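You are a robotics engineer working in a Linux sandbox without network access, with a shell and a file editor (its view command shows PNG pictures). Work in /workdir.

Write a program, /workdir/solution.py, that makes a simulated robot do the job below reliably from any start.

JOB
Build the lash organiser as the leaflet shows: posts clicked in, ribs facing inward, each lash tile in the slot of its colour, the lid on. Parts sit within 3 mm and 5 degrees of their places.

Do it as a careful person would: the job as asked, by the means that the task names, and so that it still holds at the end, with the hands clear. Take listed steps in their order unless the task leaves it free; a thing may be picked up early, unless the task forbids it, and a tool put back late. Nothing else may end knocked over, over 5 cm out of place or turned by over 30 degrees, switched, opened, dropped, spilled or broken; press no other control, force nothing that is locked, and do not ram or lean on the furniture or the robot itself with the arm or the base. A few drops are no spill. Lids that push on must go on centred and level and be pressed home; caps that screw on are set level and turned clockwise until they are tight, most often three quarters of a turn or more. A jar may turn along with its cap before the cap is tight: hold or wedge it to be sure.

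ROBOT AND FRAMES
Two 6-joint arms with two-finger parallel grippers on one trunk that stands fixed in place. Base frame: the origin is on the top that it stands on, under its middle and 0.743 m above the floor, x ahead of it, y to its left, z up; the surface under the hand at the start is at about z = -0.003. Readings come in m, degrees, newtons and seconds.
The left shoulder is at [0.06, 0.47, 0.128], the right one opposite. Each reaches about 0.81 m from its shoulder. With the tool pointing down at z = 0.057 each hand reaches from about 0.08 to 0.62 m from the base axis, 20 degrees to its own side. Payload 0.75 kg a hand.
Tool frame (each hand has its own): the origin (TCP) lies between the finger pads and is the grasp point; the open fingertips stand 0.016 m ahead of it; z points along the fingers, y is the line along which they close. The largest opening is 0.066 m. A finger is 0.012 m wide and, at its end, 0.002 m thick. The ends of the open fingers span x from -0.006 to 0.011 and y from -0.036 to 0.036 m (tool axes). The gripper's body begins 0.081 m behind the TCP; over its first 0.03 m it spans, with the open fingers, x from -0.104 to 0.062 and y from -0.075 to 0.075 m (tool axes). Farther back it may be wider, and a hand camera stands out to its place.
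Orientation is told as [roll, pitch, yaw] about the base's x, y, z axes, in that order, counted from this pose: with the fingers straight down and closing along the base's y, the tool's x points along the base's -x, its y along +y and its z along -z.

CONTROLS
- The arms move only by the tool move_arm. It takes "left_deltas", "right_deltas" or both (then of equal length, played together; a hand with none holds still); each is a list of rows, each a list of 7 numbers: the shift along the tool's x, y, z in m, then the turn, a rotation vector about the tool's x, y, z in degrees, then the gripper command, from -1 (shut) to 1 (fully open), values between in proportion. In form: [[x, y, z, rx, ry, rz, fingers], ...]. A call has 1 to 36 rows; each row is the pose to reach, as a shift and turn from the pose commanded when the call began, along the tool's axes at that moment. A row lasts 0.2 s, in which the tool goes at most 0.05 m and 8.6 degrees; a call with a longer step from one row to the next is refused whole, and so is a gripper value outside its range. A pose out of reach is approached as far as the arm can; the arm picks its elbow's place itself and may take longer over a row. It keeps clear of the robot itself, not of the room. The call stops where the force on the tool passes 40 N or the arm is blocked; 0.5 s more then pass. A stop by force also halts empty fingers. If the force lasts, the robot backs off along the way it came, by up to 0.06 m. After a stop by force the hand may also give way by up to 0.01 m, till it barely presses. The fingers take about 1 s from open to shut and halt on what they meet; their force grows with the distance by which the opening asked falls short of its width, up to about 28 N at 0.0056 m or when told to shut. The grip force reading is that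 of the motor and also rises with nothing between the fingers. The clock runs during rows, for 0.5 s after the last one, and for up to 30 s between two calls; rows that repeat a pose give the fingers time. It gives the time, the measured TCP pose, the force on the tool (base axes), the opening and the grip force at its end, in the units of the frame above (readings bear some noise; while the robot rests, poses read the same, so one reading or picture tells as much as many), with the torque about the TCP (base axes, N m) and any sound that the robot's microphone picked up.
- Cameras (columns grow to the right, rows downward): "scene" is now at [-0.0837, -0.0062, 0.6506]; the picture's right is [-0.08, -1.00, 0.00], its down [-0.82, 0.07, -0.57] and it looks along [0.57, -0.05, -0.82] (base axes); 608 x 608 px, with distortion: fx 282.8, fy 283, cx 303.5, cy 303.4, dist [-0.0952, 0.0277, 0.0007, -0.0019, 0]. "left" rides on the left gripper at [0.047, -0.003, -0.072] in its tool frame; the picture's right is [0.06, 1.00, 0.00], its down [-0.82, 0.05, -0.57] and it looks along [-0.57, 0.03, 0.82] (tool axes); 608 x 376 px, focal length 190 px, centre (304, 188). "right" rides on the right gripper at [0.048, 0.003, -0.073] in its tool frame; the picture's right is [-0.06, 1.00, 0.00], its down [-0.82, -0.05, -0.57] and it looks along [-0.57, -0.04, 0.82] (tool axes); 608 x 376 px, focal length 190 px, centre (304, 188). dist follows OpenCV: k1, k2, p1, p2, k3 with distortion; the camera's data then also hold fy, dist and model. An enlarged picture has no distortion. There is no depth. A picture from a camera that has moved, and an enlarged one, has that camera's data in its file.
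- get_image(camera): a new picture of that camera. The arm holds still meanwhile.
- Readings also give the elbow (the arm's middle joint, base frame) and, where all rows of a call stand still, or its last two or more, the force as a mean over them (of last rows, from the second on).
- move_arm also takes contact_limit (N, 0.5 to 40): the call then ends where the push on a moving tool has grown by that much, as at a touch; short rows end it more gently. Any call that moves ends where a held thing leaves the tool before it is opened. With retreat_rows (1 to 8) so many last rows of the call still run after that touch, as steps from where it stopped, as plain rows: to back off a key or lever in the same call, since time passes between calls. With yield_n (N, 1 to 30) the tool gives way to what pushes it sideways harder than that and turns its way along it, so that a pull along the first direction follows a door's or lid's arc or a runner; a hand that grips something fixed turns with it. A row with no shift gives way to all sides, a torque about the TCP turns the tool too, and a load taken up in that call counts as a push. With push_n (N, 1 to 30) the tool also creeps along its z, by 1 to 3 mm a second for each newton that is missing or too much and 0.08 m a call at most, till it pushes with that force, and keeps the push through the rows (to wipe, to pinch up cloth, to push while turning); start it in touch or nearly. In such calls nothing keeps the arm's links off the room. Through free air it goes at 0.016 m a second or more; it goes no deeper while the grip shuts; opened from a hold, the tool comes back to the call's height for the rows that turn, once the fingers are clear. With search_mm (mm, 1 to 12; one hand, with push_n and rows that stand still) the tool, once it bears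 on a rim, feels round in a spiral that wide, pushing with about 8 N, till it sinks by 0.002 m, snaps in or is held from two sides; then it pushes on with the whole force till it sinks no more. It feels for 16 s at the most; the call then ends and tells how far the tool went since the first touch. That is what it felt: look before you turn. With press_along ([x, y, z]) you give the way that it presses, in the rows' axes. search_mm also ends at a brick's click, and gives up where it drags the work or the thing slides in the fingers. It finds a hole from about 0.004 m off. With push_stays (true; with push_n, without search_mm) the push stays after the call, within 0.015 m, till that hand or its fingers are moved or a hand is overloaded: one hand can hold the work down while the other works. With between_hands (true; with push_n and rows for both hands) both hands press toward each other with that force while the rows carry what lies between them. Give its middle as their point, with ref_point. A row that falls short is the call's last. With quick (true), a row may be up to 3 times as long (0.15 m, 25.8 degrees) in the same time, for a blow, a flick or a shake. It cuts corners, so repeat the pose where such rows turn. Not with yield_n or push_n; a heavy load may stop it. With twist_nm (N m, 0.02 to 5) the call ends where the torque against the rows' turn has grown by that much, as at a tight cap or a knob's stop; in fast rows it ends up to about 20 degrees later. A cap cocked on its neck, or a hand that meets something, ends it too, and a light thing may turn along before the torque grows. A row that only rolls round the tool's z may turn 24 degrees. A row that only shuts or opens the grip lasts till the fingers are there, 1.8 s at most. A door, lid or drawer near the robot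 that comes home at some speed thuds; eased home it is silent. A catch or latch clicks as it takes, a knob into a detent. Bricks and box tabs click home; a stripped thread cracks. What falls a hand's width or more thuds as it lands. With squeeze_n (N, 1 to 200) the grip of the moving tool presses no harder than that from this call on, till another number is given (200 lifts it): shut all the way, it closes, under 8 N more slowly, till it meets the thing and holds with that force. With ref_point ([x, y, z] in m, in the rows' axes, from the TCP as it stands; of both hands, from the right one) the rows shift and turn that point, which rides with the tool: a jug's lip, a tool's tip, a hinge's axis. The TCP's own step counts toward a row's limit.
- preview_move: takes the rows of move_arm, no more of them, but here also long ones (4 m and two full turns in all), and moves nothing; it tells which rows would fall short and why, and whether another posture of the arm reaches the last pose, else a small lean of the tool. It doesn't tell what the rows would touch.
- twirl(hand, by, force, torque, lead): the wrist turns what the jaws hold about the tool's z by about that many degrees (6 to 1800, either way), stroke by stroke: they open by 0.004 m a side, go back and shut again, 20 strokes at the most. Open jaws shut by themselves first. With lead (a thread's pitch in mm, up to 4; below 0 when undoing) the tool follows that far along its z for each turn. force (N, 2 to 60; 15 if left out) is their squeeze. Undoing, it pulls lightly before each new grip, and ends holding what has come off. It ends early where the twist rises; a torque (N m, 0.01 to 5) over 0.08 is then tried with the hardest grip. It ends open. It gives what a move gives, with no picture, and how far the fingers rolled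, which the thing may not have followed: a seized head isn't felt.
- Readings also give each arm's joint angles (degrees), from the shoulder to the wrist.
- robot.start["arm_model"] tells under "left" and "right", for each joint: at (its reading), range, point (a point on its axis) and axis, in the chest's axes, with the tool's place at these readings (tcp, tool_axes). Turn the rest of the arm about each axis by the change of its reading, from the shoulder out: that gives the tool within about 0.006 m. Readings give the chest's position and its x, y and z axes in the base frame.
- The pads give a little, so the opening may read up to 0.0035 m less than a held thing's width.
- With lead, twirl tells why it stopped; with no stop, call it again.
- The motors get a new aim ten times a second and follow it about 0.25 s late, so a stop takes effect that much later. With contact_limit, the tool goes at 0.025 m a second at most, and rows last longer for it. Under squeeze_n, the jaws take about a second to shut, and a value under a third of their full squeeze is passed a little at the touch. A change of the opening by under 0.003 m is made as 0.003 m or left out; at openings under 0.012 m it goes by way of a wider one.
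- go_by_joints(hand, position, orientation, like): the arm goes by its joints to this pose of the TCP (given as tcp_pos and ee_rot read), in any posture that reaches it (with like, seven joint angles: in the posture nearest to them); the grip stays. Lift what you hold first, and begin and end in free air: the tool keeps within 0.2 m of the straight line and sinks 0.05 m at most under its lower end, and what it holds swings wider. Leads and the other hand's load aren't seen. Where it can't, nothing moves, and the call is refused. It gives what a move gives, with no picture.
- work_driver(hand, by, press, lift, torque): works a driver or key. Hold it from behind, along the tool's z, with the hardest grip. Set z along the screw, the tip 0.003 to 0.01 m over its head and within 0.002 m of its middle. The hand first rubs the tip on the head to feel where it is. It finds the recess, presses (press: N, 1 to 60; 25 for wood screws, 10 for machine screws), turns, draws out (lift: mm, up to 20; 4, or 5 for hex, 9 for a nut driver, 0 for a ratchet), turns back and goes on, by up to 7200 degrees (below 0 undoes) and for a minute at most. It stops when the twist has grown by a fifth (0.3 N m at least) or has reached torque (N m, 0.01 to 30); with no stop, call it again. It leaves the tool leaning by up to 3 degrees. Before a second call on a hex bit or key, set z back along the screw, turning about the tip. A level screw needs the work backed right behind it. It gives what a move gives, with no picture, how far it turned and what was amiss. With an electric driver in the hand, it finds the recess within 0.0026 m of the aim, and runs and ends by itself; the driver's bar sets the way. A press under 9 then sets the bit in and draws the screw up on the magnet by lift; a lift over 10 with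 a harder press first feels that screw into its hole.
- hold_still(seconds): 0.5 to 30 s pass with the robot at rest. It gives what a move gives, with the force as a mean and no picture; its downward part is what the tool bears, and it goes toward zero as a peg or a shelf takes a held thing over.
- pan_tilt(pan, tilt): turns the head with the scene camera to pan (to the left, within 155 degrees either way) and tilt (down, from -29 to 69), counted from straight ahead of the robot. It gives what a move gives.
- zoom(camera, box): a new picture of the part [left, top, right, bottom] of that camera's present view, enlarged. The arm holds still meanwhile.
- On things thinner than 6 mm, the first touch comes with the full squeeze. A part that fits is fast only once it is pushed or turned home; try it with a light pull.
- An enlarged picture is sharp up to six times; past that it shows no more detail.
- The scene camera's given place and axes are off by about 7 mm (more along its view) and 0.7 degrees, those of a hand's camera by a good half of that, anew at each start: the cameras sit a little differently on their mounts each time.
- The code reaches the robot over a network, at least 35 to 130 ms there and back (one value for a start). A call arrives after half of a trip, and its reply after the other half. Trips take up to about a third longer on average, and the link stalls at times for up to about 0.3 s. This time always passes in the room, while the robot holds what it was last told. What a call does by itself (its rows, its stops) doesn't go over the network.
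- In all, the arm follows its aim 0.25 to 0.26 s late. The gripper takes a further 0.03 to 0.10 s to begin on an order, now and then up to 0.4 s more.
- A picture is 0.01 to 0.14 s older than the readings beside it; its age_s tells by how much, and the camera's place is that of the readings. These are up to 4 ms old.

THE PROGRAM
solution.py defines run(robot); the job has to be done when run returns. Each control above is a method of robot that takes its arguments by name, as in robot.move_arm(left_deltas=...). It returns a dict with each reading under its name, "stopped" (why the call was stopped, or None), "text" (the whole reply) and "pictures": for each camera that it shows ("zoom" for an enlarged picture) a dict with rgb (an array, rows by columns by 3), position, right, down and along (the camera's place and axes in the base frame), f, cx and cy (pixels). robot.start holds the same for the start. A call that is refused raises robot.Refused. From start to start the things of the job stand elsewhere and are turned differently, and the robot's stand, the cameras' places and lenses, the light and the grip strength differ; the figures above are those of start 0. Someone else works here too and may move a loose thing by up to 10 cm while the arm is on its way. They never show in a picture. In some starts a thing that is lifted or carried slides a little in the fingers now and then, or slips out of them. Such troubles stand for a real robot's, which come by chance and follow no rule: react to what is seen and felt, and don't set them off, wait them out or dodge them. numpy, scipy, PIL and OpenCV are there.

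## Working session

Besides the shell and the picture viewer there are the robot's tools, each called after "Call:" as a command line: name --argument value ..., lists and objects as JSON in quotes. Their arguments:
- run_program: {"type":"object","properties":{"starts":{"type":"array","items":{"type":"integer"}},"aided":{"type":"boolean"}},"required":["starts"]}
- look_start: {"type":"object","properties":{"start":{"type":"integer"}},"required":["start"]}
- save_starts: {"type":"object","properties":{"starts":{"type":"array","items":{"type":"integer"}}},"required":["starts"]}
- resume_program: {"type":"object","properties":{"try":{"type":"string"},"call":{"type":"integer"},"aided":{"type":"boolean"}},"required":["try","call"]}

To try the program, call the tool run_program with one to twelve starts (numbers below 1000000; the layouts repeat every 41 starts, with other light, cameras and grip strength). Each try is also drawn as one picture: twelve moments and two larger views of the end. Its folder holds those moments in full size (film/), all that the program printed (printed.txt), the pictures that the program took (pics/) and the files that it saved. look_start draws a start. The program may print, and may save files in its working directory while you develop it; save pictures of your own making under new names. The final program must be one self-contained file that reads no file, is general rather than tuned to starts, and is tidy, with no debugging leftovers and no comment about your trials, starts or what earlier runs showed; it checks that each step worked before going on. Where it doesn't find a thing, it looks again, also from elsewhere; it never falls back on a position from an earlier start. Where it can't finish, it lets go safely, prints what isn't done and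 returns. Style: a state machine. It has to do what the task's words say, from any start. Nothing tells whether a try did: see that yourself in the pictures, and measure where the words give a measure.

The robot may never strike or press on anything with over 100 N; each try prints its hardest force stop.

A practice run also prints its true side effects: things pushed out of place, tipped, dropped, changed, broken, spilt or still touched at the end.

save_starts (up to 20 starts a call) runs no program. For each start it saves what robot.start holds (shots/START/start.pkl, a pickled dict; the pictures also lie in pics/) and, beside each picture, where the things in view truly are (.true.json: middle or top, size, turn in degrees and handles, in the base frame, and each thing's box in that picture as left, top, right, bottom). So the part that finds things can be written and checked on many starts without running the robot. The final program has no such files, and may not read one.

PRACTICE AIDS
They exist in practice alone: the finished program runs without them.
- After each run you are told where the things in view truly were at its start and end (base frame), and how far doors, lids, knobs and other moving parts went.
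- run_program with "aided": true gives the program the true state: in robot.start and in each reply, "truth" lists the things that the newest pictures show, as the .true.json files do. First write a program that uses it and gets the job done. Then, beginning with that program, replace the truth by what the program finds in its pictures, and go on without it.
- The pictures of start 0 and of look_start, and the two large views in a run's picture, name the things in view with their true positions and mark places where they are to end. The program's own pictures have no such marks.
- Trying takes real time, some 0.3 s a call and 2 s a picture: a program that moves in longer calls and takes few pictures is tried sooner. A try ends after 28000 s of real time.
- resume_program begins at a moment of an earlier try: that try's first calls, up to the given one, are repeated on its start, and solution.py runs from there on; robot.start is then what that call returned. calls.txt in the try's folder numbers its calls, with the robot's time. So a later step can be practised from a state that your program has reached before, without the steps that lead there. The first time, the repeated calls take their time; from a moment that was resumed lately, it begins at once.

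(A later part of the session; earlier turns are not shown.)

```bash
cd /workdir && cat src/30_arm.py src/40_parts.py
```

```text
# ---------------------------------------------------------------- the arms

class Arm:
    """One arm: its kinematics with their learned errors, and moves that allow for its friction."""

    UPPER, BEND, FORE, HAND = 0.30585, 11.23 * DEG, 0.3, 0.1997
    REACH, WIDEST = 0.587, 66 * MM
    LIMITS = np.array([[-170, -70, 6, -110, 15, -170], [170, 66, 160, 110, 122, 170]]) * DEG
    FRICTION = np.array([0.28, 0.27, 0.27, 0.1, 0.1, 0.3]) * DEG
    STIFFNESS = np.array([400, 400, 400, 100, 100, 30])
    SHOULDER = np.eye(6)[1]

    def __init__(self, robot, name, belief):
        self.robot, self.name, self.belief = robot, name, belief
        self.side = 1 if name == "left" else -1
        self.shoulder = np.array([0.06, 0.47 * self.side, 0.128])
        frame = self.base = belief.doubt(Frame(shift(*self.shoulder)), spread([5, 5, 1.5], [0.3, 0.3, 0.7]))
        self.links, self.errors = [], []
        for axis, degrees in zip((2, 1, 1, 2, 1, 2), (0.1, 0.2, 0.35, 2.2, 1.6, 1.8)):
            self.links.append(Frame(np.eye(4), frame))
            frame = belief.doubt(Frame(np.eye(4), self.links[-1]), spread(0.25, 0.06 + degrees * np.eye(3)[axis]))
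            self.errors.append(frame)
        self.tool = belief.doubt(Frame(np.eye(4), frame, GRIPPER), spread(0.3, 0.1))
        self.fingers = {side: Frame(np.eye(4), self.tool, FINGERS[side]) for side in (-1, 1)}
        self.bodies = [Frame(np.eye(4), self.errors[2], FOREARM), self.tool, *self.fingers.values()]
        self.q, self.asked, self.adrift = np.zeros(6), self.WIDEST, True
        self.held = self.twin = None
        self.read(robot.start)
        self.aim = self.reading
        self.mount = inverse(self.reading) @ camera_pose(robot.start["pictures"][name])
        self.camera = belief.doubt(Frame(self.mount, self.tool), spread([3, 3, 5], 0.4))

    def link_poses(self, q):
        elbow = shift(self.UPPER * np.sin(self.BEND), 0, self.UPPER * np.cos(self.BEND))
        return [turn(z=q[0]), turn(y=q[1]), elbow @ turn(y=q[2]), shift(z=self.FORE) @ turn(z=q[3]),
                turn(y=q[4]), shift(z=self.HAND) @ turn(z=q[5])]

    def nominal(self, q):
        """The tool's pose as the motors would read it."""
        return functools.reduce(np.matmul, self.link_poses(q), shift(*self.shoulder))

    def actual(self, q):
        """The tool's pose with the errors learned so far."""
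        links = [link @ error.T for link, error in zip(self.link_poses(q), self.errors)]
        return functools.reduce(np.matmul, links, self.base.T) @ self.tool.T

    def jacobian(self, q, point):
        frames = list(itertools.accumulate(self.link_poses(q), np.matmul, initial=shift(*self.shoulder)))[1:]
        axes = np.array([T[:3, axis] for T, axis in zip(frames, (2, 1, 1, 2, 1, 2))])
        return np.c_[np.cross(axes, point - np.array(frames)[:, :3, 3]), axes].T

    def wrist(self, T):
        return T[..., :3, 3] - self.HAND * T[..., :3, 2] - self.shoulder

    def angles(self, T):
        """The joint angles at which the motors read this pose."""
        x, y, z = wrist = self.wrist(T)
        elbow = np.arccos(np.clip((wrist @ wrist - self.UPPER ** 2 - self.FORE ** 2)
                                  / (2 * self.UPPER * self.FORE), -1, 1))
        lean = np.arctan2(np.hypot(x, y), z) - np.arctan2(np.sin(elbow), self.UPPER / self.FORE + np.cos(elbow))
        M = turn(y=-lean - elbow) @ turn(z=-np.arctan2(y, x)) @ T
        return np.array([np.arctan2(y, x), lean - self.BEND, elbow + self.BEND, np.arctan2(M[1, 2], M[0, 2]),
                         np.arccos(np.clip(M[2, 2], -1, 1)), np.arctan2(M[2, 1], -M[2, 0])])

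    def strain(self, T):
        """How awkward the pose is for the arm: 0 is easy, infinite is out of reach."""
        q, stretch = self.angles(T), norm(self.wrist(T))
        margin = min((q - self.LIMITS[0]).min(), (self.LIMITS[1] - q).min())
        if stretch > self.REACH - 10 * MM or margin < 6 * DEG or norm(self.wrist(T)[:2]) < 0.13:
            return np.inf
        return max(0, (stretch - 0.53) / 0.04) ** 2 + max(0, 1 - margin / (25 * DEG)) ** 2 + 0.3 * q[3] ** 2

    def solve(self, T):
        """The joint angles that truly bring the tool to this pose."""
        q = self.angles(T)
        for _ in range(4):
            q = self.angles(self.nominal(q) @ inverse(self.actual(q)) @ T)
        if norm(self.wrist(self.nominal(q))) > self.REACH + 8 * MM or np.any((q < self.LIMITS[0] - 0.05)
                                                                             | (q > self.LIMITS[1] + 0.05)):
            raise Setback(f"out of the {self.name} arm's reach")
        return q

    def sag(self, q):
        """How far gravity pulls the joints past their aim."""
        levers = -self.jacobian(q, self.nominal(q)[:3, 3])[2]
        wrist = levers[1] - norm(self.wrist(self.nominal(q))[:2])
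        return DEG * np.array([0, 0.43 + 3.17 * levers[1] - 2.74 * levers[2] + 0.58 * wrist,
                               0.19 + 1.18 * levers[2] - 0.94 * wrist, 1.9 * levers[3], 1.9 * levers[4], 0])

    def note(self, reading):
        """Takes in a reading of the tool's pose."""
        q = self.angles(reading)
        keep = np.exp(-norm(q - self.q) / 0.5)
        self.tool.T = twist(keep * untwist(self.tool.T))
        self.belief.doubt(self.tool, (1 - keep ** 2) * spread(0.3, 0.1), keep)
        self.q, self.reading = q, reading
        for link, T in zip(self.links, self.link_poses(q)):
            link.T = T

    def read(self, reply):
        turned = Rotation.from_euler("xyz", reply[self.name + "_ee_rot"], degrees=True).as_matrix()
        self.note(pose(turned, reply[self.name + "_tcp_pos"]) @ DOWNWARD)
        self.opening, self.force = reply[self.name + "_opening"], np.array(reply[self.name + "_force"])
        self.clicked = any(sound in reply["text"].partition("heard")[2] for sound in ("snap", "click"))
        for side, finger in self.fingers.items():
            finger.T = shift(y=side * self.opening / 2)

    def anchor(self):
        """Makes the commanded pose known, by asking for one outright."""
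        angles = np.round(Rotation.from_matrix((self.reading @ DOWNWARD)[:3, :3]).as_euler("xyz", degrees=True), 1)
        position = np.round(self.reading[:3, 3] + 10 * MM * UP, 3)
        self.read(self.robot.go_by_joints(hand=self.name, position=position.tolist(), orientation=angles.tolist()))
        self.aim = pose(Rotation.from_euler("xyz", angles, degrees=True).as_matrix(), position) @ DOWNWARD
        self.adrift = False

    def play(self, aims):
        """Commands these joint angles, a row each; False if the arm was stopped."""
        poses, last = [], self.aim
        for T in map(self.nominal, aims):
            step = untwist(inverse(last) @ T)
            count = int(max(norm(step[:3]) / 0.048, norm(step[3:]) / (8.3 * DEG))) + 1
            poses += [last @ twist(step * k / count) for k in range(1, count + 1)]
            last = T
        for first in range(0, len(poses), 36):
            chunk = poses[first:first + 36]
            rows = [[*(untwist(inverse(self.aim) @ T) / [1, 1, 1, DEG, DEG, DEG]).tolist(),
                     float(2 * self.asked / self.WIDEST - 1)] for T in chunk]
            reply = self.robot.move_arm(**{self.name + "_deltas": rows})
            self.read(reply)
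            self.aim = chunk[-1]
            if reply["stopped"]:
                self.aim, self.adrift, self.twin.adrift = self.reading, True, True
                return False
        return True

    def lead(self, path):
        """Aims that take the joints along the path: ahead by their friction, which grows with load."""
        aims, last, heading = [], self.q, np.zeros(6)
        for q in path:
            moves, sag = np.abs(q - last) > 0.06 * DEG, self.sag(q)
            heading, last = np.where(moves, np.sign(q - last), heading), np.where(moves, q, last)
            aims.append(q - sag + heading * (self.FRICTION + 0.32 * np.abs(sag)))
        return np.array(aims)

    def give(self, q, point, force):
        """How far the joints give when the point (tool axes) exerts that force."""
        return force @ self.jacobian(q, apply(self.nominal(q), point))[:3] / self.STIFFNESS

    def follow(self, path):
        return self.play(self.lead(path))

    def relax(self):
        self.follow([self.q] * 2)

    def pull(self, poses, newtons):
        """Takes the tool through the poses against a drag of that force."""
        path = [self.solve(T) for T in poses]
        ways = unit(np.diff([apply(T, PADS) for T in (self.tool.world, *poses)], axis=0) * [1, 1, 0])
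        self.play(self.lead(path) + [self.give(q, PADS, newtons * way) for q, way in zip(path, ways)])
        self.relax()

    def line(self, T, step=6 * MM):
        """Moves the tool straight to the pose."""
        start = self.tool.world
        way = untwist(inverse(start) @ T)
        count = int((norm(way[:3]) + 0.15 * norm(way[3:])) / step) + 2
        return self.follow([self.solve(start @ twist(way * share)) for share in eased(count)])

    def rise(self, height, way=UP):
        """Lifts the tool in a straight line, as far as the arm reaches."""
        wrist = self.wrist(self.reading)
        room = np.sqrt(max((self.REACH + 4 * MM) ** 2 - norm(np.cross(wrist, way)) ** 2, 0)) - wrist @ way
        return self.line(shift(*way * max(min(height, room), 0)) @ self.tool.world, 8 * MM)

    def raised(self, q):
        """The posture that has the hand well above everything, turned as in q."""
        T = self.nominal(q)
        x, y, z = wrist = self.wrist(T)
        scale = np.clip(np.hypot(x, y), 0.22, 0.44) / np.hypot(x, y)
        lifted = self.angles(shift(*(np.array([x * scale, y * scale, max(z, 0.29)]) - wrist)) @ T)
        lifted[5] = q[5] + wrap(lifted[5] - q[5])
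        return np.clip(lifted, *self.LIMITS)

    def travel(self, T):
        """Goes over everything to the pose, from free air to free air."""
        goal = self.solve(T)
        if self.adrift:
            self.sweep([self.raised(self.q)])
            self.anchor()
        if np.abs(goal - self.q).max() > 2 * DEG:
            self.sweep([self.raised(self.q), self.raised(goal), goal])

    def sweep(self, corners):
        corners = np.array([self.q, *corners])
        rows = np.r_[0, np.cumsum(norm(np.diff(corners, axis=0) / DEG / [4, 3, 4, 7, 7, 7]))]
        places = eased(int(rows[-1]) + 3) * rows[-1]
        if not self.follow(np.transpose([np.interp(places, rows, joint) for joint in corners.T])):
            raise Setback(f"the {self.name} arm was stopped on its way")

    def grip(self, opening):
        """Sets the fingers and waits till they rest."""
        self.asked = min(opening, self.WIDEST)
        for _ in range(3):
            before = self.opening
            self.follow([self.q] * 5)
            if min(abs(self.opening - self.asked), abs(self.opening - before)) < 1 * MM:
                break

    def steer(self, T, point):
        """How wrist and shoulder alone bring the point (tool axes) to where the pose has it.

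        Gives the wrist's change, the depth of the shoulder's dip and the tilt that is left.
        """
        tool = self.tool.world
        miss = np.r_[apply(T, point) - apply(tool, point), untwist(T @ inverse(tool))[3:]]
        J = self.jacobian(self.q, apply(self.reading, point))
        change = np.zeros(6)
        change[[1, 3, 4, 5]] = np.linalg.solve(J[[0, 1, 2, 5]][:, [1, 3, 4, 5]], miss[[0, 1, 2, 5]])
        return change * (1 - self.SHOULDER), -change[1] * J[2, 1], norm((miss - J @ change)[3:5])

    def poise(self, T, point, height, tolerance, radius=0.03):
        """Comes to rest so that dipping the shoulder by about that height brings the tool to the pose.

        Every move lands a little off and the big joints stick, so the last millimetres are made by
        the wrist alone, judged within that radius of the point (tool axes) that has to fit.
        """
        hover = self.solve(T)
        hover[1] += height / self.jacobian(hover, apply(T, point))[2, 1]
        owed = np.zeros(6)
        for attempt in range(30):
            wrist, depth, tilt = self.steer(T, point)
            allowance = 1 + attempt / 10
            miss = self.jacobian(self.q, apply(self.reading, point)) @ wrist * [1, 1, 0, 0, 0, radius]
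            if not -2.4 * MM < depth - height < 3 * MM or tilt > 0.8 * DEG * allowance:
                self.line(self.actual(hover))
                owed *= 0
            elif norm(miss) > tolerance * allowance:
                self.play(self.lead([self.q + 0.7 * wrist]) + owed + 0.05 * DEG * (-1) ** attempt * self.SHOULDER)
                owed = np.clip(owed + 0.15 * wrist, -0.3 * DEG, 0.3 * DEG)
            else:
                return depth
        self.adrift = True
        raise Setback(f"the {self.name} hand does not settle")

    def dip(self, depth, point, wrist=None):
        """Lowers the point (tool axes) by the shoulder alone, after that change of the wrist."""
        rate = -self.SHOULDER / self.jacobian(self.q, apply(self.reading, point))[2, 1]
        path = [] if wrist is None else [self.q + wrist * share for share in (0.6, 1, 1)]
        start, extra = path[-1] if path else self.q, 0.0
        self.follow(path + [start + rate * depth * share for share in eased(int(abs(depth) / (2.5 * MM)) + 2)])
        for _ in range(2):
            short = depth - (self.q - start)[1] / rate[1]
            if short > 1.3 * MM:
                extra = min(extra + short, 4 * MM)
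                self.follow([self.q + rate * (short + extra * share) for share in (0, 0.6, 1)])

    def press(self, point, most):
        """Pushes straight down at the point (tool axes), harder and harder, till a click or that force."""
        rest, give = self.q - self.sag(self.q), self.give(self.q, point, -UP)
        push, more = 0.0, min(most, 16)
        while more > 1.5 and push < 1.7 * most:
            if not self.play([rest + give * (push + more * share) for share in eased(4)]) or self.clicked:
                break
            push, more = push + more, min(most - self.force[2], 6)
        clicked = self.clicked
        self.relax()
        return clicked or self.clicked


# ---------------------------------------------------------------- the parts and their seats

PADS = np.array([3, 0, 12]) * MM


@dataclass(eq=False)
class Grip:
    T: np.ndarray  # the tool's pose in the part's frame
    width: float
    cost: float


def grips(width, points, tilts, turns=2, roll=0, shallow=0):
    """Grips with the pads at the points (mm), leaning by the tilts (degrees, each with its cost)."""
    return [Grip(shift(*np.array(point) * MM) @ turn(x=roll * DEG) @ turn(z=2 * np.pi * k / turns) @ DOWNWARD
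                 @ turn(y=tilt * DEG) @ shift(*-PADS - shallow * MM * UP), width * MM, 0.3 * number + cost + shallow / 8)
            for number, point in enumerate(points) for tilt, cost in tilts.items() for k in range(turns)]


def around(*middles):
    return {middle + lean: abs(lean) / 40 for middle in middles for lean in (0, -22, 22, -45, 45)}


def plate_spares(thickness, half_length, height):
    """Grips for a plate that lies flat, or stands on an end or on its head."""
    x = min(half_length - 14, 50)
    return (grips(height, [(x, -3, height / 2), (-x, -3, height / 2)], around(0), roll=90)
            + grips(height, [(x, 3, height / 2), (-x, 3, height / 2)], around(0), roll=-90)
            + grips(thickness, [(side * x, max(thickness / 2 - 2.5, 0), z) for side in (-1, 1) for z in (11, height - 11)],
                    around(0, 90, 180, 270)))


@dataclass(eq=False)
class Kind:
    hand: str          # the hand on its side of the table
    turns: int         # ways in which it fits its seat
    grips: list        # grips with which it can be put in
    spares: list       # grips from which it has to change hands
    corner: tuple      # the point of it that enters first
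    entry: float       # height over the seat at which that point enters
    lift: float        # lift that takes it clear of its neighbours


POST_TILTS = {-52: 0, -60: 0.5, -44: 0.4, -37: 0.6, -28: 0.3, -18: 0.6, 30: 1.6, 45: 2}
PLATE_TILTS = {-20: 0, -10: 0.2, -30: 0.3, 0: 0.5, -38: 1, 12: 1.2, 25: 1.5}
KINDS = {
    "post": Kind("left", 4, grips(18, [(0, 0, 42), (0, 0, 33), (0, 0, 49), (0, 0, 25)], POST_TILTS, 4),
                 [grip for shallow in (0, 8) for grip in grips(18, [(0, 0, 14), (0, 0, 24), (0, 0, 46)],
                                                               around(-90, 90), 4, shallow=shallow)],
                 (0, 0, -9 * MM), 9 * MM, 50 * MM),
    "side panel": Kind("right", 1, grips(8.5, [(10, 2.25, 24), (-10, 2.25, 24)], PLATE_TILTS),
                       plate_spares(8.5, 97, 42), (97.4 * MM, 0, 11 * MM), 57 * MM, 60 * MM),
    "end panel": Kind("right", 2, grips(4, [(0, 0, 25), (8, 0, 25), (-8, 0, 25)], PLATE_TILTS),
                      plate_spares(4, 45, 42), (45.4 * MM, 0, 11 * MM), 57 * MM, 60 * MM),
    "tile": Kind("left", 2, grips(5, [(0, 0, 50), (8, 0, 50), (-8, 0, 50)], PLATE_TILTS),
                 plate_spares(5, 47, 64), (47 * MM, 0, 0), 42 * MM, 78 * MM),
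    "lid": Kind("right", 2, grips(14, [(0, 0, 26)], PLATE_TILTS), [], (112 * MM, 0, 0), 8 * MM, 60 * MM),
}


class Part(Frame):
    def __init__(self, name, shape):
        super().__init__(np.eye(4), None, shape, name)
        self.kind = KINDS["tile" if name.endswith("tile") else name]


class Seat:
    """A place on the foot for a part of that name."""

    def __init__(self, name, x, y, z, yaw=0):
        self.name, self.T, self.part = name, shift(x * MM, y * MM, z * MM) @ turn(z=yaw * DEG), None

    def ways(self, part):
        """The poses on the foot in which the part fits."""
        return [self.T @ turn(z=2 * np.pi * k / part.kind.turns) for k in range(part.kind.turns)]

    def miss(self, part, foot):
        """The part's shift and turn from this seat."""
        misses = [untwist(inverse(foot.world @ way) @ part.world) for way in self.ways(part)]
        return min(misses, key=lambda miss: norm(miss[3:]))


def leaflet():
    """All seats, in the order in which the leaflet fills them."""
    return ([Seat("post", x, y, 10) for x, y in CORNERS]
            + [Seat("side panel", 0, 50, 0, 180), Seat("side panel", 0, -50, 0)]
            + [Seat("end panel", x, 0, 0, 90) for x in (-102, 102)]
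            + [Seat(colour + " tile", 20 * k - 80, 0, 0, 90) for k, colour in enumerate(COLOURS)]
            + [Seat("lid", 0, 0, 60)])


def marks(material, weight, xs, ys, z):
    return [(material, weight / len(xs) / len(ys), x, y, z) for x in xs for y in ys]


TRAY_MARKS = (marks("tray", 1, (-128, -60, 0, 128), (-115, 115), 6) + marks("tray", 0.5, (-128, -40), (-60, 0, 60), 6)
              + marks("tray", -0.5, (-100, 0, 100), (-138, 138), 6) + marks("tray", -0.5, (-150, 150), (-90, 0, 90), 6))
FOOT_MARKS = ([mark for x, y in CORNERS for mark in marks("gold", 1, span(6, x), span(6, y), 24)
               + marks("gold", -1, span(20, x), span(20, y), 16)]
              + [(colour, 0.3, 20 * k - 80, -63.5, 16) for k, colour in enumerate(COLOURS)]
              + marks("marble", 0.5, (-70, 0, 70), (-40, 40), 16))
END_FOR_END = shift(z=58 * MM) @ turn(x=np.pi)
LYING_POST = shift(-24.5 * MM, 0, 9 * MM) @ turn(y=np.pi / 2)

# The ways in which a loose part can rest: marks to find it by, and the poses that these may stand for.
RESTS = {
    "post": [(marks("gold", 1, (-26, -13, 0, 13, 26), (-6, 6), 12) + marks("gold", -0.4, (-20, 0, 20), (-19, 19), 12)
              + marks("gold", -0.2, (-43, 43), (0,), 12), [LYING_POST, turn(z=np.pi) @ LYING_POST]),
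             ([mark for z in (18, 34, 50, 66) for mark in marks("gold", 1, (-6, 6), (-6, 6), z)],
              [shift(z=11 * MM) @ turn(z=yaw) for yaw in (0, 0.52, 1.05)])],
}
```

```bash
cd /workdir && cat src/50_bench.py
```

```text
# ---------------------------------------------------------------- the bench

def region_points(region, z=0.0):
    return np.array(list(itertools.product(*region, [z])))


def table_grey(picture):
    """The colour that the bare table has in this camera."""
    view = View(picture, Frame(camera_pose(picture)), 1.0)
    pixels = view.project(region_points((np.arange(0.08, 0.5, 0.01), np.arange(-0.4, 0.4, 0.01))))
    colours = view.sample(pixels[view.inside(pixels)][None])[0]
    colours = colours[np.ptp(colours, axis=1) < 0.35 * colours.max(1)]
    grey = np.median(colours[colours.max(1) > 0.7 * np.percentile(colours.max(1), 92)], axis=0)
    return grey.mean() * (grey / grey.mean()) ** 0.7


class Bench:
    """Where everything is believed to be, and the looks that keep that up to date."""

    LEFT, MIDDLE, RIGHT = ((-0.06, 0.36), (0.04, 0.46)), ((0.1, 0.52), (-0.24, 0.18)), ((0.08, 0.56), (-0.56, -0.12))

    def __init__(self, robot):
        self.robot, self.belief = robot, Belief()
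        self.lenses = robot.start["pictures"]
        self.greys = {name: table_grey(picture) for name, picture in self.lenses.items()}
        self.arms = {name: Arm(robot, name, self.belief) for name in ("left", "right")}
        self.arms["left"].twin, self.arms["right"].twin = self.arms["right"], self.arms["left"]
        self.cameras = {name: arm.camera for name, arm in self.arms.items()}
        self.cameras["scene"] = self.belief.doubt(Frame(camera_pose(self.lenses["scene"])), spread([5, 5, 9], 0.6))
        self.table = self.belief.doubt(Frame(shift(z=-5 * MM)), spread([0, 0, 4], 0))
        self.foot = Frame(np.eye(4), None, FOOT, "foot")
        self.trays = {"left": Frame(np.eye(4), None, TILE_TRAY, "tile tray"),
                      "right": Frame(np.eye(4), None, PANEL_TRAY, "panel tray")}
        self.seats = leaflet()
        shapes = {"post": POST, "side panel": SIDE, "end panel": END, "lid": LID, **TILES}
        self.parts = [Part(seat.name, shapes[seat.name]) for seat in self.seats]

    @property
    def level(self):
        return self.table.T[2, 3]

    def things(self, *left_out):
        """The things whose place is known."""
        return [thing for thing in (self.foot, *self.trays.values(), *self.parts)
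                if thing.hangs_on(self.table, *(arm.tool for arm in self.arms.values())) and thing not in left_out]

    def bodies(self):
        return self.things() + [body for arm in self.arms.values() for body in arm.bodies]

    def loose(self, name):
        return [part for part in self.parts if part.name == name and part.parent in (self.table, *self.trays.values())]

    def view(self, name, points=None):
        """A new picture from that camera, enlarged to show the points."""
        if points is None:
            picture = self.robot.get_image(camera=name)["pictures"][name]
        else:
            lens = self.lenses[name]
            size = np.array(lens["rgb"].shape[1::-1])
            local = apply(inverse(self.cameras[name].world), points)
            flat = np.clip(local[:, :2] / np.maximum(local[:, 2:], 0.01), -1.6, 1.6)
            k1, k2 = lens.get("dist", (0, 0))[:2]
            squared = norm(flat)[:, None] ** 2
            pixels = lens["f"] * flat * (1 + k1 * squared + k2 * squared ** 2) + [lens["cx"], lens["cy"]]
            half = size * np.clip((np.ptp(pixels, axis=0) / size).max() * 1.12, 1 / 6, 1) / 2
            middle = np.clip((pixels.min(0) + pixels.max(0)) / 2, half, size - half)
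            corners = np.rint(np.r_[middle - half, middle + half]).astype(int).tolist()
            picture = self.robot.zoom(camera=name, box=corners)["pictures"]["zoom"]
        if name in self.arms:
            self.arms[name].note(camera_pose(picture) @ inverse(self.arms[name].mount))
        return View(picture, self.cameras[name], self.greys[name])

    def confirm(self, views, *wanted, starts=80):
        """Updates the belief from the views, if they show the wanted things about where they should be."""
        for thing in self.things(*self.trays.values()):
            self.belief.doubt(thing, spread([0.15, 0.15, 0], [0, 0, 0.05]) if thing is self.foot else spread(0.1, 0.1))
        fit = Fit(views, self.bodies(), self.things(), self.belief, starts)
        if all(fit.support(thing) > 0.45 for thing in wanted) and (wanted or fit.support() > 0.45):
            fit.accept()
            return True
        fit.undo()
        return False

    def reversed(self, views, post):
        """Whether the views show the post's peg at its other end; if so, the belief is put right."""
        believed, supports = post.T, []
        doubt = about(post.shape.centre, spread([0.7, 0.7, 4], 1))
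        for post.T in (believed, believed @ END_FOR_END):
            supports.append(Fit(views, self.bodies(), [post], Belief([(post, doubt)]), 30).support())
        if supports[1] > supports[0]:
            self.belief.place(post, post.T, post.parent, doubt)
        else:
            post.T = believed
        return supports[1] > supports[0]

    def locate(self, thing, views, poses, doubt):
        """Puts the thing on the table at whichever of the poses the views bear out best, if any."""
        thing.parent, results = self.table, []
        for T in poses:
            thing.T = inverse(self.table.T) @ T
            tracked = [other for other in self.things() if other.hangs_on(thing)]
            fit = Fit(views, self.bodies(), tracked, Belief([(thing, doubt)]), 100)
            results.append((fit.support(), fit.score, thing.T))
        support, _, T = max(results, key=lambda result: result[0] ** 2 * result[1], default=(0, 0, None))
        if support > 0.5:
            self.belief.place(thing, T, self.table, doubt)
        else:
            thing.parent = None
        return thing.parent is not None

    def locate_level(self, thing, view, poses, height):
        """Like locate, for a thing that stands level at that height over the table."""
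        if not self.locate(thing, [view], [T @ shift(z=height) for T in poses], spread([5, 5, 8], [0.6, 0.6, 3])):
            return False
        place = view.on_level(view.project(thing.world[:3, 3]), self.level + height)[0]
        self.belief.place(thing, shift(*place[:2], height) @ turn(z=yaw_of(thing.T)), self.table,
                          spread([10, 10, 0.2], [0.02, 0.02, 2]))
        if not self.confirm([view], thing, starts=10):
            thing.parent = None
        return thing.parent is not None

    def find_foot(self):
        self.foot.parent = None
        view = self.view("scene", region_points(((0.06, 0.58), (-0.32, 0.24))))
        region = (0.12, 0.5), (-0.24, 0.16)
        for T in likely_places(view, FOOT_MARKS, region, self.level, self.things(), count=3):
            near = self.view("scene", apply(T, FOOT.outline))
            if self.locate_level(self.foot, near, [T, T @ turn(z=np.pi)], 16 * MM):
                return
        raise Setback("the foot is not in sight")

    def find_tray(self, name):
        tray, side = self.trays[name], self.arms[name].side
        view = self.view("scene", region_points(((0.08, 0.62), span(0.3, 0.3 * side))))
        places = likely_places(view, TRAY_MARKS, ((0.2, 0.5), span(0.2, 0.3 * side)), self.level, count=2)
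        places = [shift(*T[:3, 3]) @ turn(z=wrap(yaw_of(T), np.pi / 2)) for T in places]
        if not self.locate_level(tray, view, places, 6 * MM):
            raise Setback(f"the {tray.name} is not in sight")

    def take_stock(self, name):
        """Sees which parts stand in that tray's holders."""
        tray = self.trays[name]
        view = self.view("scene", apply(tray.world, region_points((span(0.14), span(0.13)), 30 * MM)))
        if name == "left":
            parts = [part for part in self.parts if part.kind is KINDS["tile"]]
            holders = [shift(48 * MM, 24 * MM * k) for k in range(-4, 5)]
            top = region_points((np.linspace(-0.04, 0.04, 9), [0]), 62 * MM)
            pixels = np.array([view.project(apply(tray.world @ T, top)) for T in holders])
            match = np.array([view.sample(pixels, view.mask(colour)).mean(1) for colour in COLOURS])
            holders = [holders[k] for k in linear_sum_assignment(-match)[1]]
        else:
            parts = [part for part in self.parts if part.kind.hand == "right"]
            holders = [shift(x * MM, y * MM) @ turn(z=-np.pi / 2)
                       for x, y in ((-67, 0), (-23, 0), (-107, 58), (-107, -58), (69, 0))]
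        stock = [(part, T) for part, T in zip(parts, holders) if part.parent is None]
        for part, T in stock:
            self.belief.place(part, T, tray, spread([1, 0.7, 0.4], [0.1 if part.name == "lid" else 1, 0.1, 0.4]))
        fit = Fit([view], self.bodies(), self.things(), self.belief)
        fit.accept()
        for part, _ in stock:
            if fit.support(part) < 0.3:
                part.parent = None

    def find_loose(self, name, region):
        """Searches the region for the missing parts of that name."""
        view = self.view("scene", region_points(region, 20 * MM))
        for part in [part for part in self.parts if part.name == name and part.parent is None]:
            poses = [T @ rest for signs, rests in RESTS[name]
                     for T in likely_places(view, signs, region, self.level, self.things(), count=2) for rest in rests]
            if not self.locate(part, [view], poses, about(part.shape.centre, spread(4, 6))):
                return

    def learn_mount(self, arm, views):
        """Finds from the fingers' outlines how the camera sits on the hand."""
        fit = Fit(views, arm.bodies, arm.fingers.values(), self.belief, 200)
        if fit.support() > 0.5:
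            fit.accept()
        else:
            fit.undo()

    def clearance(self, solids, *left_out):
        """The least distance of the solids (pose and shape) from the table and the things on it."""
        others = [(thing.world, thing.shape) for thing in self.things(*left_out)] + [(np.eye(4), SURROUNDINGS)]
        lowest = min(apply(T, shape.outline)[:, 2].min() for T, shape in solids) - self.level
        return min(lowest, separation(solids, others))
```

```bash
cd /workdir && cat src/60_plans.py
```

```text
# ---------------------------------------------------------------- planning

TOO_COSTLY, HANDOVER_COST = 16, 3


def raised(T, height):
    return shift(z=height) @ T


def way_out(T):
    """The most upward direction in which a tool at this pose can move along its pads."""
    return unit(UP - T[2, 1] * T[:3, 1])


def backed(T, distance):
    return shift(*way_out(T) * distance) @ T


def hover_height(kind):
    return kind.entry + max(kind.corner[2], 0) + 12 * MM


def cheapest(options):
    return min(options, key=lambda option: option[0])


def best_way(bench, arm, part, seat, grip):
    """The strain and the pose on the foot with which the part, so gripped, is best put into its seat."""
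    best = np.inf, None
    for way in seat.ways(part):
        T = bench.foot.world @ way @ grip.T
        strain = max(arm.strain(T), arm.strain(raised(T, hover_height(part.kind))))
        if strain < best[0] and T[2, 2] < -0.4 and bench.clearance(hand_at(T, grip.width + 4 * MM), part) > 0:
            best = strain, way
    return best


def pick_strain(arm, part, T):
    """Strain of taking the part with the tool at T; the fingers have to close level and point down."""
    if T[2, 2] > -0.55 or abs(T[2, 1]) > 0.75:
        return np.inf
    return max(arm.strain(T), arm.strain(backed(T, part.kind.lift - 10 * MM)))


def best_opening(bench, part, grip):
    """The cost of the crowding around the fingers, and the opening that keeps it least.

    Loose posts may be nudged aside if need be; nothing else may be touched.
    """
    options = []
    for opening in {min(grip.width + 2 * gap * MM, Arm.WIDEST) for gap in (6, 4, 2.5)}:
        hand = hand_at(part.world @ grip.T, opening)
        room = bench.clearance(hand, part) / MM
        firm_room = room if room > 2 else bench.clearance(hand, part, *bench.loose("post")) / MM
        narrowness = 6 - (opening - grip.width) / (2 * MM)
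        options.append((2 * max(2 - firm_room, 0) ** 2 + 0.7 * max(3 - room, 0) + 0.03 * narrowness ** 2, opening))
    return min(options)


def second_grips(bench, taker, part, seat, grip):
    """Grips, the best first, with which the other hand can take the part over; those that suit the seat lead."""
    holder = hand_at(grip.T, grip.width + 8 * MM)
    seating = [other for other in part.kind.grips if other.T[:3, 2] @ grip.T[:3, 2] < 0.35]
    spares = [other for other in part.kind.spares if other.T[:3, 2] @ grip.T[:3, 2] < 0 and other.width < 20 * MM]
    for other in sorted(seating, key=lambda other: other.cost) + spares:
        if separation(holder, hand_at(other.T, other.width + 12 * MM) + hand_at(other.T, other.width)) > 6 * MM:
            strain = best_way(bench, taker, part, seat, other)[0] if other in seating else 2 * HANDOVER_COST
            if strain < 2 or other in spares:
                yield strain + other.cost, other


def plan_handover(bench, giver, part, seat, grip):
    """The other hand's grip, and the part's pose in the air while it changes hands."""
    taker = giver.twin
    for _, other in itertools.islice(second_grips(bench, taker, part, seat, grip), 8):
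        pointing = [[0, -giver.side, -1], [0, -taker.side, -1]]
        facing = Rotation.align_vectors(pointing, [grip.T[:3, 2], other.T[:3, 2] + 0.01 * other.T[:3, 1]])[0]
        options = []
        for x, roll, pitch, yaw in itertools.product((0.26, 0.34), (0, -20, 20), (0, -25, 25), (0, -25, 25)):
            T = (shift(x, 0, 0.19) @ turn(roll * DEG, pitch * DEG, yaw * DEG) @ pose(facing.as_matrix(), 0)
                 @ shift(*-apply(other.T, PADS)))
            options.append((sum(arm.strain(T @ G @ shift(z=-back)) for arm, G in ((giver, grip.T), (taker, other.T))
                                for back in (0, 0.09)) + (abs(roll) + abs(pitch) + abs(yaw)) / 100, T))
        strain, T = cheapest(options)
        if strain < 5:
            return other, T
    raise Setback(f"the {part.name} cannot change hands")


def plan_pick(bench, seat):
    """The loose part, arm, grip and opening with which the seat is best filled."""
    options = [(grip.cost + pick_strain(arm, part, part.world @ grip.T) + HANDOVER_COST * (not direct), direct, part, arm, grip)
               for part in bench.loose(seat.name) for arm in bench.arms.values() for direct in (True, False)
               for grip in part.kind.grips + ([] if direct else part.kind.spares)]
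    best = TOO_COSTLY, None
    for cost, direct, part, arm, grip in sorted(options, key=lambda option: option[0]):
        if cost >= best[0] - 0.2:
            break
        crowding, opening = best_opening(bench, part, grip)
        if cost + crowding < best[0] - 0.2:
            onward = (best_way(bench, arm, part, seat, grip) if direct
                      else next(second_grips(bench, arm.twin, part, seat, grip), [np.inf]))[0]
            best = cheapest([best, (cost + crowding + onward, (part, arm, grip, opening))])
    if best[1] is None:
        raise Setback(f"there is no way to take the {seat.name}")
    return best[1]


def stretch(bench, x, y, yaw):
    """How far from its shoulder a wrist has to go to fill the open seats, for each place of the foot."""
    place, heading, worst = np.asarray(x + 1j * y)[..., None], np.exp(1j * np.asarray(yaw))[..., None], 0
    for seat, part in zip(bench.seats, bench.parts):
        if seat.part is None:
            arm = bench.arms[part.kind.hand]
            tools = np.array([seat.T @ grip.T for grip in part.kind.grips if grip.cost <= 0.5])
            wrists = arm.wrist(raised(tools, bench.foot.world[2, 3] + hover_height(part.kind))) + arm.shoulder * [1, 1, 0]
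            flat = np.abs(place + heading * (wrists[:, 0] + 1j * wrists[:, 1]) - complex(*arm.shoulder[:2]))
            worst = np.maximum(worst, np.hypot(flat, wrists[:, 2]).min(-1))
    return worst


def plan_drag(bench, holding=None):
    """The arm, the socket and the foot's poses along the stroke that best brings the foot within reach.

    A slab that is pulled by one point turns by (r x v) / (r^2 + c^2), where c is the radius of its friction.
    """
    step, friction_radius = 12 * MM, 0.12
    T = bench.foot.world
    obstacles = np.vstack([apply(thing.world, thing.shape.outline) for thing in bench.things(bench.foot)
                           if thing.parent is bench.table] + [SURROUNDINGS.outline])
    obstacles = np.unique(np.round((obstacles[:, 0] + 1j * obstacles[:, 1]) / (8 * MM))) * 8 * MM
    obstacles = np.complex64(obstacles[np.abs(obstacles - 0.3) < 0.32])
    lengths = step * np.arange(24)
    moves = step * np.exp(1j * (np.arange(0, 360, 15)[:, None, None] * DEG + np.linspace(-8, 8, 5)[:, None] * lengths))
    moves = moves.reshape(-1, len(lengths)) * (lengths > 0)
    best = np.inf, None
    for corner in CORNERS:
        lever = complex(*corner) * MM
        sockets = complex(*T[:2, 3]) + lever * np.exp(1j * yaw_of(T)) + np.cumsum(moves, axis=1)
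        yaws = np.full(moves.shape, yaw_of(T))
        for k in range(1, len(lengths)):
            moment = (np.conj(lever * np.exp(1j * yaws[:, k - 1])) * moves[:, k]).imag
            yaws[:, k] = yaws[:, k - 1] + moment / (abs(lever) ** 2 + friction_radius ** 2)
        places = sockets - lever * np.exp(1j * yaws)
        local = (obstacles - np.complex64(places)[..., None]) * np.complex64(np.exp(-1j * yaws))[..., None]
        room = np.maximum(np.abs(local.real) - 122 * MM, np.abs(local.imag + 8 * MM) - 75 * MM).min(2)
        cost = (10 * np.maximum(stretch(bench, places.real, places.imag, yaws) - 0.535, 0) + 0.5 * lengths
                + 3 * np.maximum(0.025 - room, 0) + 5 * np.maximum(0.235 - places.real, 0))
        for arm in [arm for arm in bench.arms.values() if arm.held is None]:
            possible = (np.abs(sockets - complex(*arm.shoulder[:2])) < 0.55) & (room > min(8 * MM, room[0, 0] - MM))
            possible = np.logical_and.accumulate(possible, axis=1) & (lengths > 0)
            costs = np.where(possible, cost + 0.08 * (holding != (arm, corner)), np.inf)
            i, j = np.unravel_index(costs.argmin(), costs.shape)
            if costs[i, j] < best[0]:
                stroke = [shift(place.real, place.imag, T[2, 3]) @ turn(z=yaw)
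                          for place, yaw in zip(places[i, :j + 1], yaws[i, :j + 1])]
                best = costs[i, j], (arm, corner, stroke)
    if best[1] is None:
        raise Setback("the foot cannot be brought within reach")
    return best[1]
```

```bash
cd /workdir && cat src/70_job.py
```

```text
# ---------------------------------------------------------------- the state machine

class Job:
    """Each state is a method that does one step, checks it and returns the next state."""

    MOST_SETBACKS = 6

    def __init__(self, robot):
        self.robot, self.bench = robot, Bench(robot)
        self.belief = self.bench.belief
        self.arm = self.part = self.seat = self.grip = self.opening = self.way = None
        self.setbacks = self.attempts = self.handovers = self.drags = 0
        self.calibrated = False

    def run(self, state=None):
        state = state or self.begin
        while state is not None:
            try:
                state = self.step(state)
            except (Setback, self.robot.Refused) as trouble:
                print(f"{state.__name__}: {trouble}")
                self.setbacks += 1
                state = self.recover if self.setbacks < self.MOST_SETBACKS else None

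    def step(self, state):
        return state()

    # Places for a hand that has nothing to do.

    def stand_aside(self, arm):
        arm.travel(shift(0.3, 0.58 * arm.side, 0.23) @ DOWNWARD)

    def watch(self, arm):
        """Holds the hand's camera so that it sees the foot between the open fingers."""
        foot = self.bench.foot.world[:3, 3]
        place = np.array([0.34, foot[1] + 0.31 * arm.side, 0.18])
        arm.asked = arm.WIDEST
        arm.travel(shift(*place) @ turn(z=np.arctan2(*(foot - place)[1::-1])) @ DOWNWARD @ turn(y=-8 * DEG))

    # Getting to know the bench.

    def begin(self):
        for arm in self.bench.arms.values():
            arm.anchor()
        return self.survey

    def survey(self):
        bench = self.bench
        for arm in bench.arms.values():
            self.stand_aside(arm)
        for part in bench.parts:
            if part in bench.loose(part.name):
                part.parent = None
        for name in bench.trays:
            bench.find_tray(name)
        bench.find_foot()
        for name in bench.trays:
            bench.take_stock(name)
        bench.find_loose("post", bench.LEFT)
        return self.choose if self.calibrated else self.calibrate

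    def calibrate(self):
        bench = self.bench
        for arm in bench.arms.values():
            target = (bench.foot.world[:3, 3] + bench.trays[arm.name].world[:3, 3]) / 2
            bearing = np.arctan2(*(target - arm.shoulder)[1::-1])
            seen = 0
            for distance, yaw, tilt, opening in ((0.36, 0, 5, 66), (0.42, 90, 20, 24), (0.42, -90, 15, 66)):
                arm.asked = opening * MM
                arm.travel(shift(*arm.shoulder[:2], 0.19) @ turn(z=bearing) @ shift(distance)
                           @ turn(z=yaw * DEG * arm.side) @ DOWNWARD @ turn(y=tilt * DEG))
                tips = apply(arm.tool.world, region_points((span(0.02), span(0.045))))
                views = [bench.view(arm.name), bench.view(arm.name, tips)]
                bench.learn_mount(arm, views)
                seen += bench.confirm(views[:1], starts=500) and bench.confirm(views)
            self.stand_aside(arm)
            if seen < 2:
                raise Setback(f"the {arm.name} camera does not recognise the bench")
        self.calibrated = True
        return self.choose

    def recover(self):
        """Frees both hands from whatever they touch; a part that is still held stays in the hand."""
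        for arm in self.bench.arms.values():
            if arm.held is not None and not self.holds(arm, self.grip.width):
                arm.held.parent, arm.held = None, None
            if arm.held is None and arm.asked == 0:
                arm.grip(arm.opening + 6 * MM)
            if arm.tool.world[2, 3] < 0.15:
                arm.rise(70 * MM)
        self.attempts = 0
        return self.survey

    # Deciding what comes next.

    def choose(self):
        bench = self.bench
        seats = [seat for seat in bench.seats if seat.part is None]
        if not seats:
            return self.finish
        foot = bench.foot.world
        if stretch(bench, *foot[:2, 3], yaw_of(foot)) > 0.555 + 0.004 * self.drags:
            return self.drag
        if self.arm is not None and self.arm.held is not None:
            self.watch(self.arm.twin)
            return self.carry
        name = seats[0].name
        if not bench.loose(name):
            return self.search
        shoulder = bench.arms[bench.loose(name)[0].kind.hand].shoulder
        self.seat = max((seat for seat in seats if seat.name == name), key=lambda seat: norm((foot @ seat.T)[:3, 3] - shoulder))
        self.part, self.arm, self.grip, self.opening = plan_pick(bench, self.seat)
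        return self.pick

    def search(self):
        """Looks all over the table for the part that is due."""
        bench = self.bench
        name = next(seat.name for seat in bench.seats if seat.part is None)
        for arm in bench.arms.values():
            self.stand_aside(arm)
        for region in (bench.LEFT, bench.MIDDLE, bench.RIGHT):
            if name in RESTS:
                bench.find_loose(name, region)
            if bench.loose(name):
                return self.choose
        raise Setback(f"no {name} is in sight")

    def drag(self):
        """Pulls the foot by a corner towards where both arms reach all its seats."""
        bench, foot = self.bench, self.bench.foot
        self.drags += 1
        arm, corner, stroke = plan_drag(bench)
        socket, post = np.r_[corner, 0] * MM, bench.seats[CORNERS.index(corner)].part
        grip = min((grip.T for grip in grips(17, [(*corner, 6.5 if post is None else 56)], {0: 0}, 4)),
                   key=lambda grip: max(abs(arm.angles(T @ grip)[5]) for T in stroke)
                   - 100 * min(bench.clearance(hand_at(T @ grip, 29 * MM), foot, post) for T in (stroke[0], stroke[-1])))
        self.stand_aside(arm.twin)
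        arm.asked = 29 * MM
        arm.travel(raised(foot.world @ grip, 60 * MM))
        arm.line(raised(foot.world @ grip, 30 * MM))
        self.belief.doubt(foot, spread([2, 2, 0], [0, 0, 1]))
        if not bench.confirm([bench.view(arm.name)], foot):
            raise Setback("the foot is not where it was")
        self.close_on(arm, foot.world @ grip, 17 * MM)
        for _ in range(6):
            stroke = stroke[1:8]
            arm.pull([T @ grip for T in stroke], 9)
            guess = shift(*apply(arm.tool.world, PADS)[:2], foot.T[2, 3]) @ turn(z=yaw_of(stroke[-1])) @ shift(*-socket)
            self.belief.place(foot, guess, bench.table, about(socket, spread([4, 4, 0.2], [0.1, 0.1, 6])))
            if not (self.holds(arm, 17 * MM)
                    and bench.confirm([bench.view("scene", apply(foot.world, FOOT.outline))], foot, starts=300)):
                break
            if stretch(bench, *foot.T[:2, 3], yaw_of(foot.T)) < 0.542:
                break
            *holding, stroke = plan_drag(bench, (arm, corner))
            if holding != [arm, corner] or max(arm.strain(T @ grip) for T in stroke[:8]) == np.inf:
                break
        arm.grip(29 * MM)
        arm.rise(50 * MM)
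        self.stand_aside(arm)
        bench.find_foot()
        return self.choose

    # Taking a part.

    @staticmethod
    def holds(arm, width):
        return max(width - 3.6 * MM, 1.2 * MM) < arm.opening < width + 1.5 * MM

    def close_on(self, arm, T, width):
        """Lowers the open fingers to the pose and shuts them on something that wide."""
        arm.line(backed(T, 22 * MM))
        arm.dip(arm.poise(T, PADS, 6 * MM, np.clip((arm.opening - width) / 7, 0.3 * MM, 0.9 * MM)), PADS)
        arm.grip(0)
        if not self.holds(arm, width):
            raise Setback("the fingers did not get hold")

    def pick(self):
        bench, arm, part = self.bench, self.arm, self.part
        self.watch(arm.twin)
        arm.asked = max(45 * MM, self.opening)
        arm.travel(backed(part.world @ self.grip.T, part.kind.lift - 10 * MM))
        self.belief.doubt(part, spread(1, 1))
        views = [bench.view(arm.name)]
        if not bench.confirm(views, part, starts=200):
            raise Setback(f"the {part.name} is not where it was")
        if part.name == "post" and bench.reversed(views + [bench.view(arm.name, apply(part.world, POST.outline))], part):
            return self.choose
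        arm.grip(self.opening)
        self.close_on(arm, part.world @ self.grip.T, self.grip.width)
        self.take_up()
        arm.rise(part.kind.lift, way_out(arm.tool.world))
        self.attempts = self.handovers = 0
        return self.carry

    def hand_over(self):
        """Passes the part to the other hand, in the air over the foot."""
        bench, giver, part = self.bench, self.arm, self.part
        taker = giver.twin
        self.handovers += 1
        if self.handovers > 3:
            raise Setback(f"no grip on the {part.name} suits its seat")
        grip, T = plan_handover(bench, giver, part, self.seat, self.present_grip())
        self.stand_aside(taker)
        giver.travel(T @ inverse(part.T))
        taker.asked = 45 * MM
        taker.travel(T @ grip.T @ shift(z=-90 * MM))
        for back in (35 * MM, 0):
            self.see_held()
            taker.grip(grip.width + 12 * MM + back / 2)
            taker.line(part.world @ grip.T @ shift(z=-back))
        taker.grip(0)
        if not self.holds(taker, grip.width):
            self.withdraw(taker)
            return self.hand_over
        giver.held, self.arm, self.grip = None, taker, grip
        self.take_up()
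        self.withdraw(giver)
        return self.carry

    def withdraw(self, arm):
        arm.grip(max(arm.opening, self.grip.width) + 10 * MM)
        arm.line(arm.tool.world @ shift(z=-90 * MM), 10 * MM)
        self.watch(arm)

    def take_up(self):
        """Notes that the part now lies flat between the pads."""
        arm, part = self.arm, self.part
        miss = untwist(shift(*-PADS) @ inverse(arm.tool.world) @ part.world @ self.grip.T @ shift(*PADS))
        held = shift(*PADS) @ twist(miss * [1, 0, 1, 0, 1, 0]) @ shift(*-PADS) @ inverse(self.grip.T)
        self.belief.place(part, held, arm.tool, spread(0, 0))
        arm.held = part
        self.allow_slip(1, 1)

    def present_grip(self):
        return Grip(inverse(self.part.T), self.grip.width, 0)

    def allow_slip(self, mm, degrees):
        pads = adjoint(inverse(self.part.T) @ shift(*PADS))
        self.belief.doubt(self.part, pads @ spread([mm, 0.2, mm], [0.7, degrees, 0.7]) @ pads.T)

    def check_held(self):
        if not self.holds(self.arm, self.grip.width):
            raise Setback(f"the {self.part.name} has slipped out")

    def see_held(self, *also):
        """Looks from all three cameras at the held part and, if that is given too, at the foot."""
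        bench, arm, part = self.bench, self.arm, self.part
        self.check_held()
        points = np.vstack([apply(T, part.shape.outline) for T in [part.world] + [foot.world @ self.way for foot in also]])
        views = [bench.view(arm.name, points if part.name == "post" else None), bench.view("scene", points),
                 bench.view(arm.twin.name, points)]
        for mm, degrees in ((1.5, 2), (6, 10)):
            self.allow_slip(mm, degrees)
            self.belief.doubt(bench.foot, spread([mm / 2, mm / 2, 0], [0, 0, degrees / 6]))
            if bench.confirm(views, part, *also, starts=300):
                return views
        raise Setback(f"the {part.name} or the foot is not where it should be")

    # Putting it in.

    def tool_for(self, height, lean=0.0, outward=0.0):
        """The tool's pose that has the part's leading corner that high over its place, the other one higher by lean."""
        corner = np.array(self.corner)
        T = shift(*corner) @ shift(np.sign(corner[0]) * outward) @ turn(y=lean and lean / (2 * corner[0])) @ shift(*-corner)
        return raised(self.bench.foot.world @ self.way, height) @ T @ inverse(self.part.T)

    def depth(self, corner):
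        """How far that corner of the part has entered."""
        return self.part.kind.entry + corner[2] - apply(inverse(self.bench.foot.world @ self.way) @ self.part.world, corner)[2]

    def carry(self):
        """Brings the part over its seat."""
        arm, part = self.arm, self.part
        self.check_held()
        self.way = best_way(self.bench, arm, part, self.seat, self.present_grip())[1]
        if self.way is None:
            return self.hand_over
        self.corner = part.kind.corner
        arm.travel(self.tool_for(hover_height(part.kind) + 10 * MM))
        views = self.see_held(self.bench.foot)
        return self.carry if part.name == "post" and self.bench.reversed(views, part) else self.enter

    def enter(self):
        """Lowers the part into the mouth of its seat. A long one goes end first, then against that end, then level."""
        arm, part, kind = self.arm, self.part, self.part.kind
        lean, outward = 7 * MM * (kind.corner[0] > 0), -1.3 * MM if part.name == "lid" else MM
        nearer_end = np.sign(apply(inverse(part.world), arm.shoulder)[0])
        self.corner, trailing = (np.array(kind.corner) * [end, 1, 1] for end in (nearer_end, -nearer_end))
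        self.attempts += 1
        point = apply(part.T, self.corner)
        arm.line(self.tool_for(hover_height(kind) - 2 * MM, lean))
        arm.poise(self.tool_for(kind.entry, lean, -0.9 * outward), point, hover_height(kind) - kind.entry - 8 * MM,
                  0.6 * MM, 1.5 * part.shape.half[0])
        arm.dip((3 * MM if lean else 5 * MM) - self.depth(self.corner), point)
        if lean:
            point = apply(part.T, trailing)
            wrist, depth, _ = arm.steer(self.tool_for(kind.entry - lean, lean, 1.2 * outward), point)
            arm.dip(depth + 4.5 * MM, point, wrist)
            arm.relax()
            self.see_held(self.bench.foot)
        return self.push_down if min(self.depth(self.corner), self.depth(trailing)) > MM else self.back_out

    def push_down(self):
        arm, part = self.arm, self.part
        if part.kind.entry > 20 * MM:
            arm.line(self.tool_for(part.kind.entry - 16 * MM), 4 * MM)
        if part.name != "post":
            arm.line(self.tool_for(0), 5 * MM)
        part.clicked = arm.press(apply(part.T, (0, 0, 0)), 32 if part.name == "post" else 20 if part.name == "lid" else 8)
        if part.clicked:
            return self.release
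        self.see_held(self.bench.foot)
        miss = np.abs(self.seat.miss(part, self.bench.foot))
        return self.release if np.all(miss < [2.7 * MM, 2 * MM, 1.5 * MM, 3 * DEG, 3 * DEG, 3 * DEG]) else self.back_out

    def back_out(self):
        """Lifts the part clear of the seat for another try."""
        part = self.part
        deepest = max(self.depth(self.corner * [end, 1, 1]) for end in (-1, 1))
        self.arm.rise(deepest + hover_height(part.kind) - part.kind.entry + 5 * MM)
        if self.attempts > 4:
            raise Setback(f"the {part.name} does not go in")
        return self.carry

    def release(self):
        arm, part = self.arm, self.part
        arm.grip(self.grip.width + 6 * MM)
        arm.held, self.seat.part = None, part
        self.belief.place(part, self.way, self.bench.foot, spread(0.5, 0.6))
        arm.rise(40 * MM)
        return self.choose

    def finish(self):
        for arm in self.bench.arms.values():
            self.stand_aside(arm)


def run(robot):
    Job(robot).run()
```

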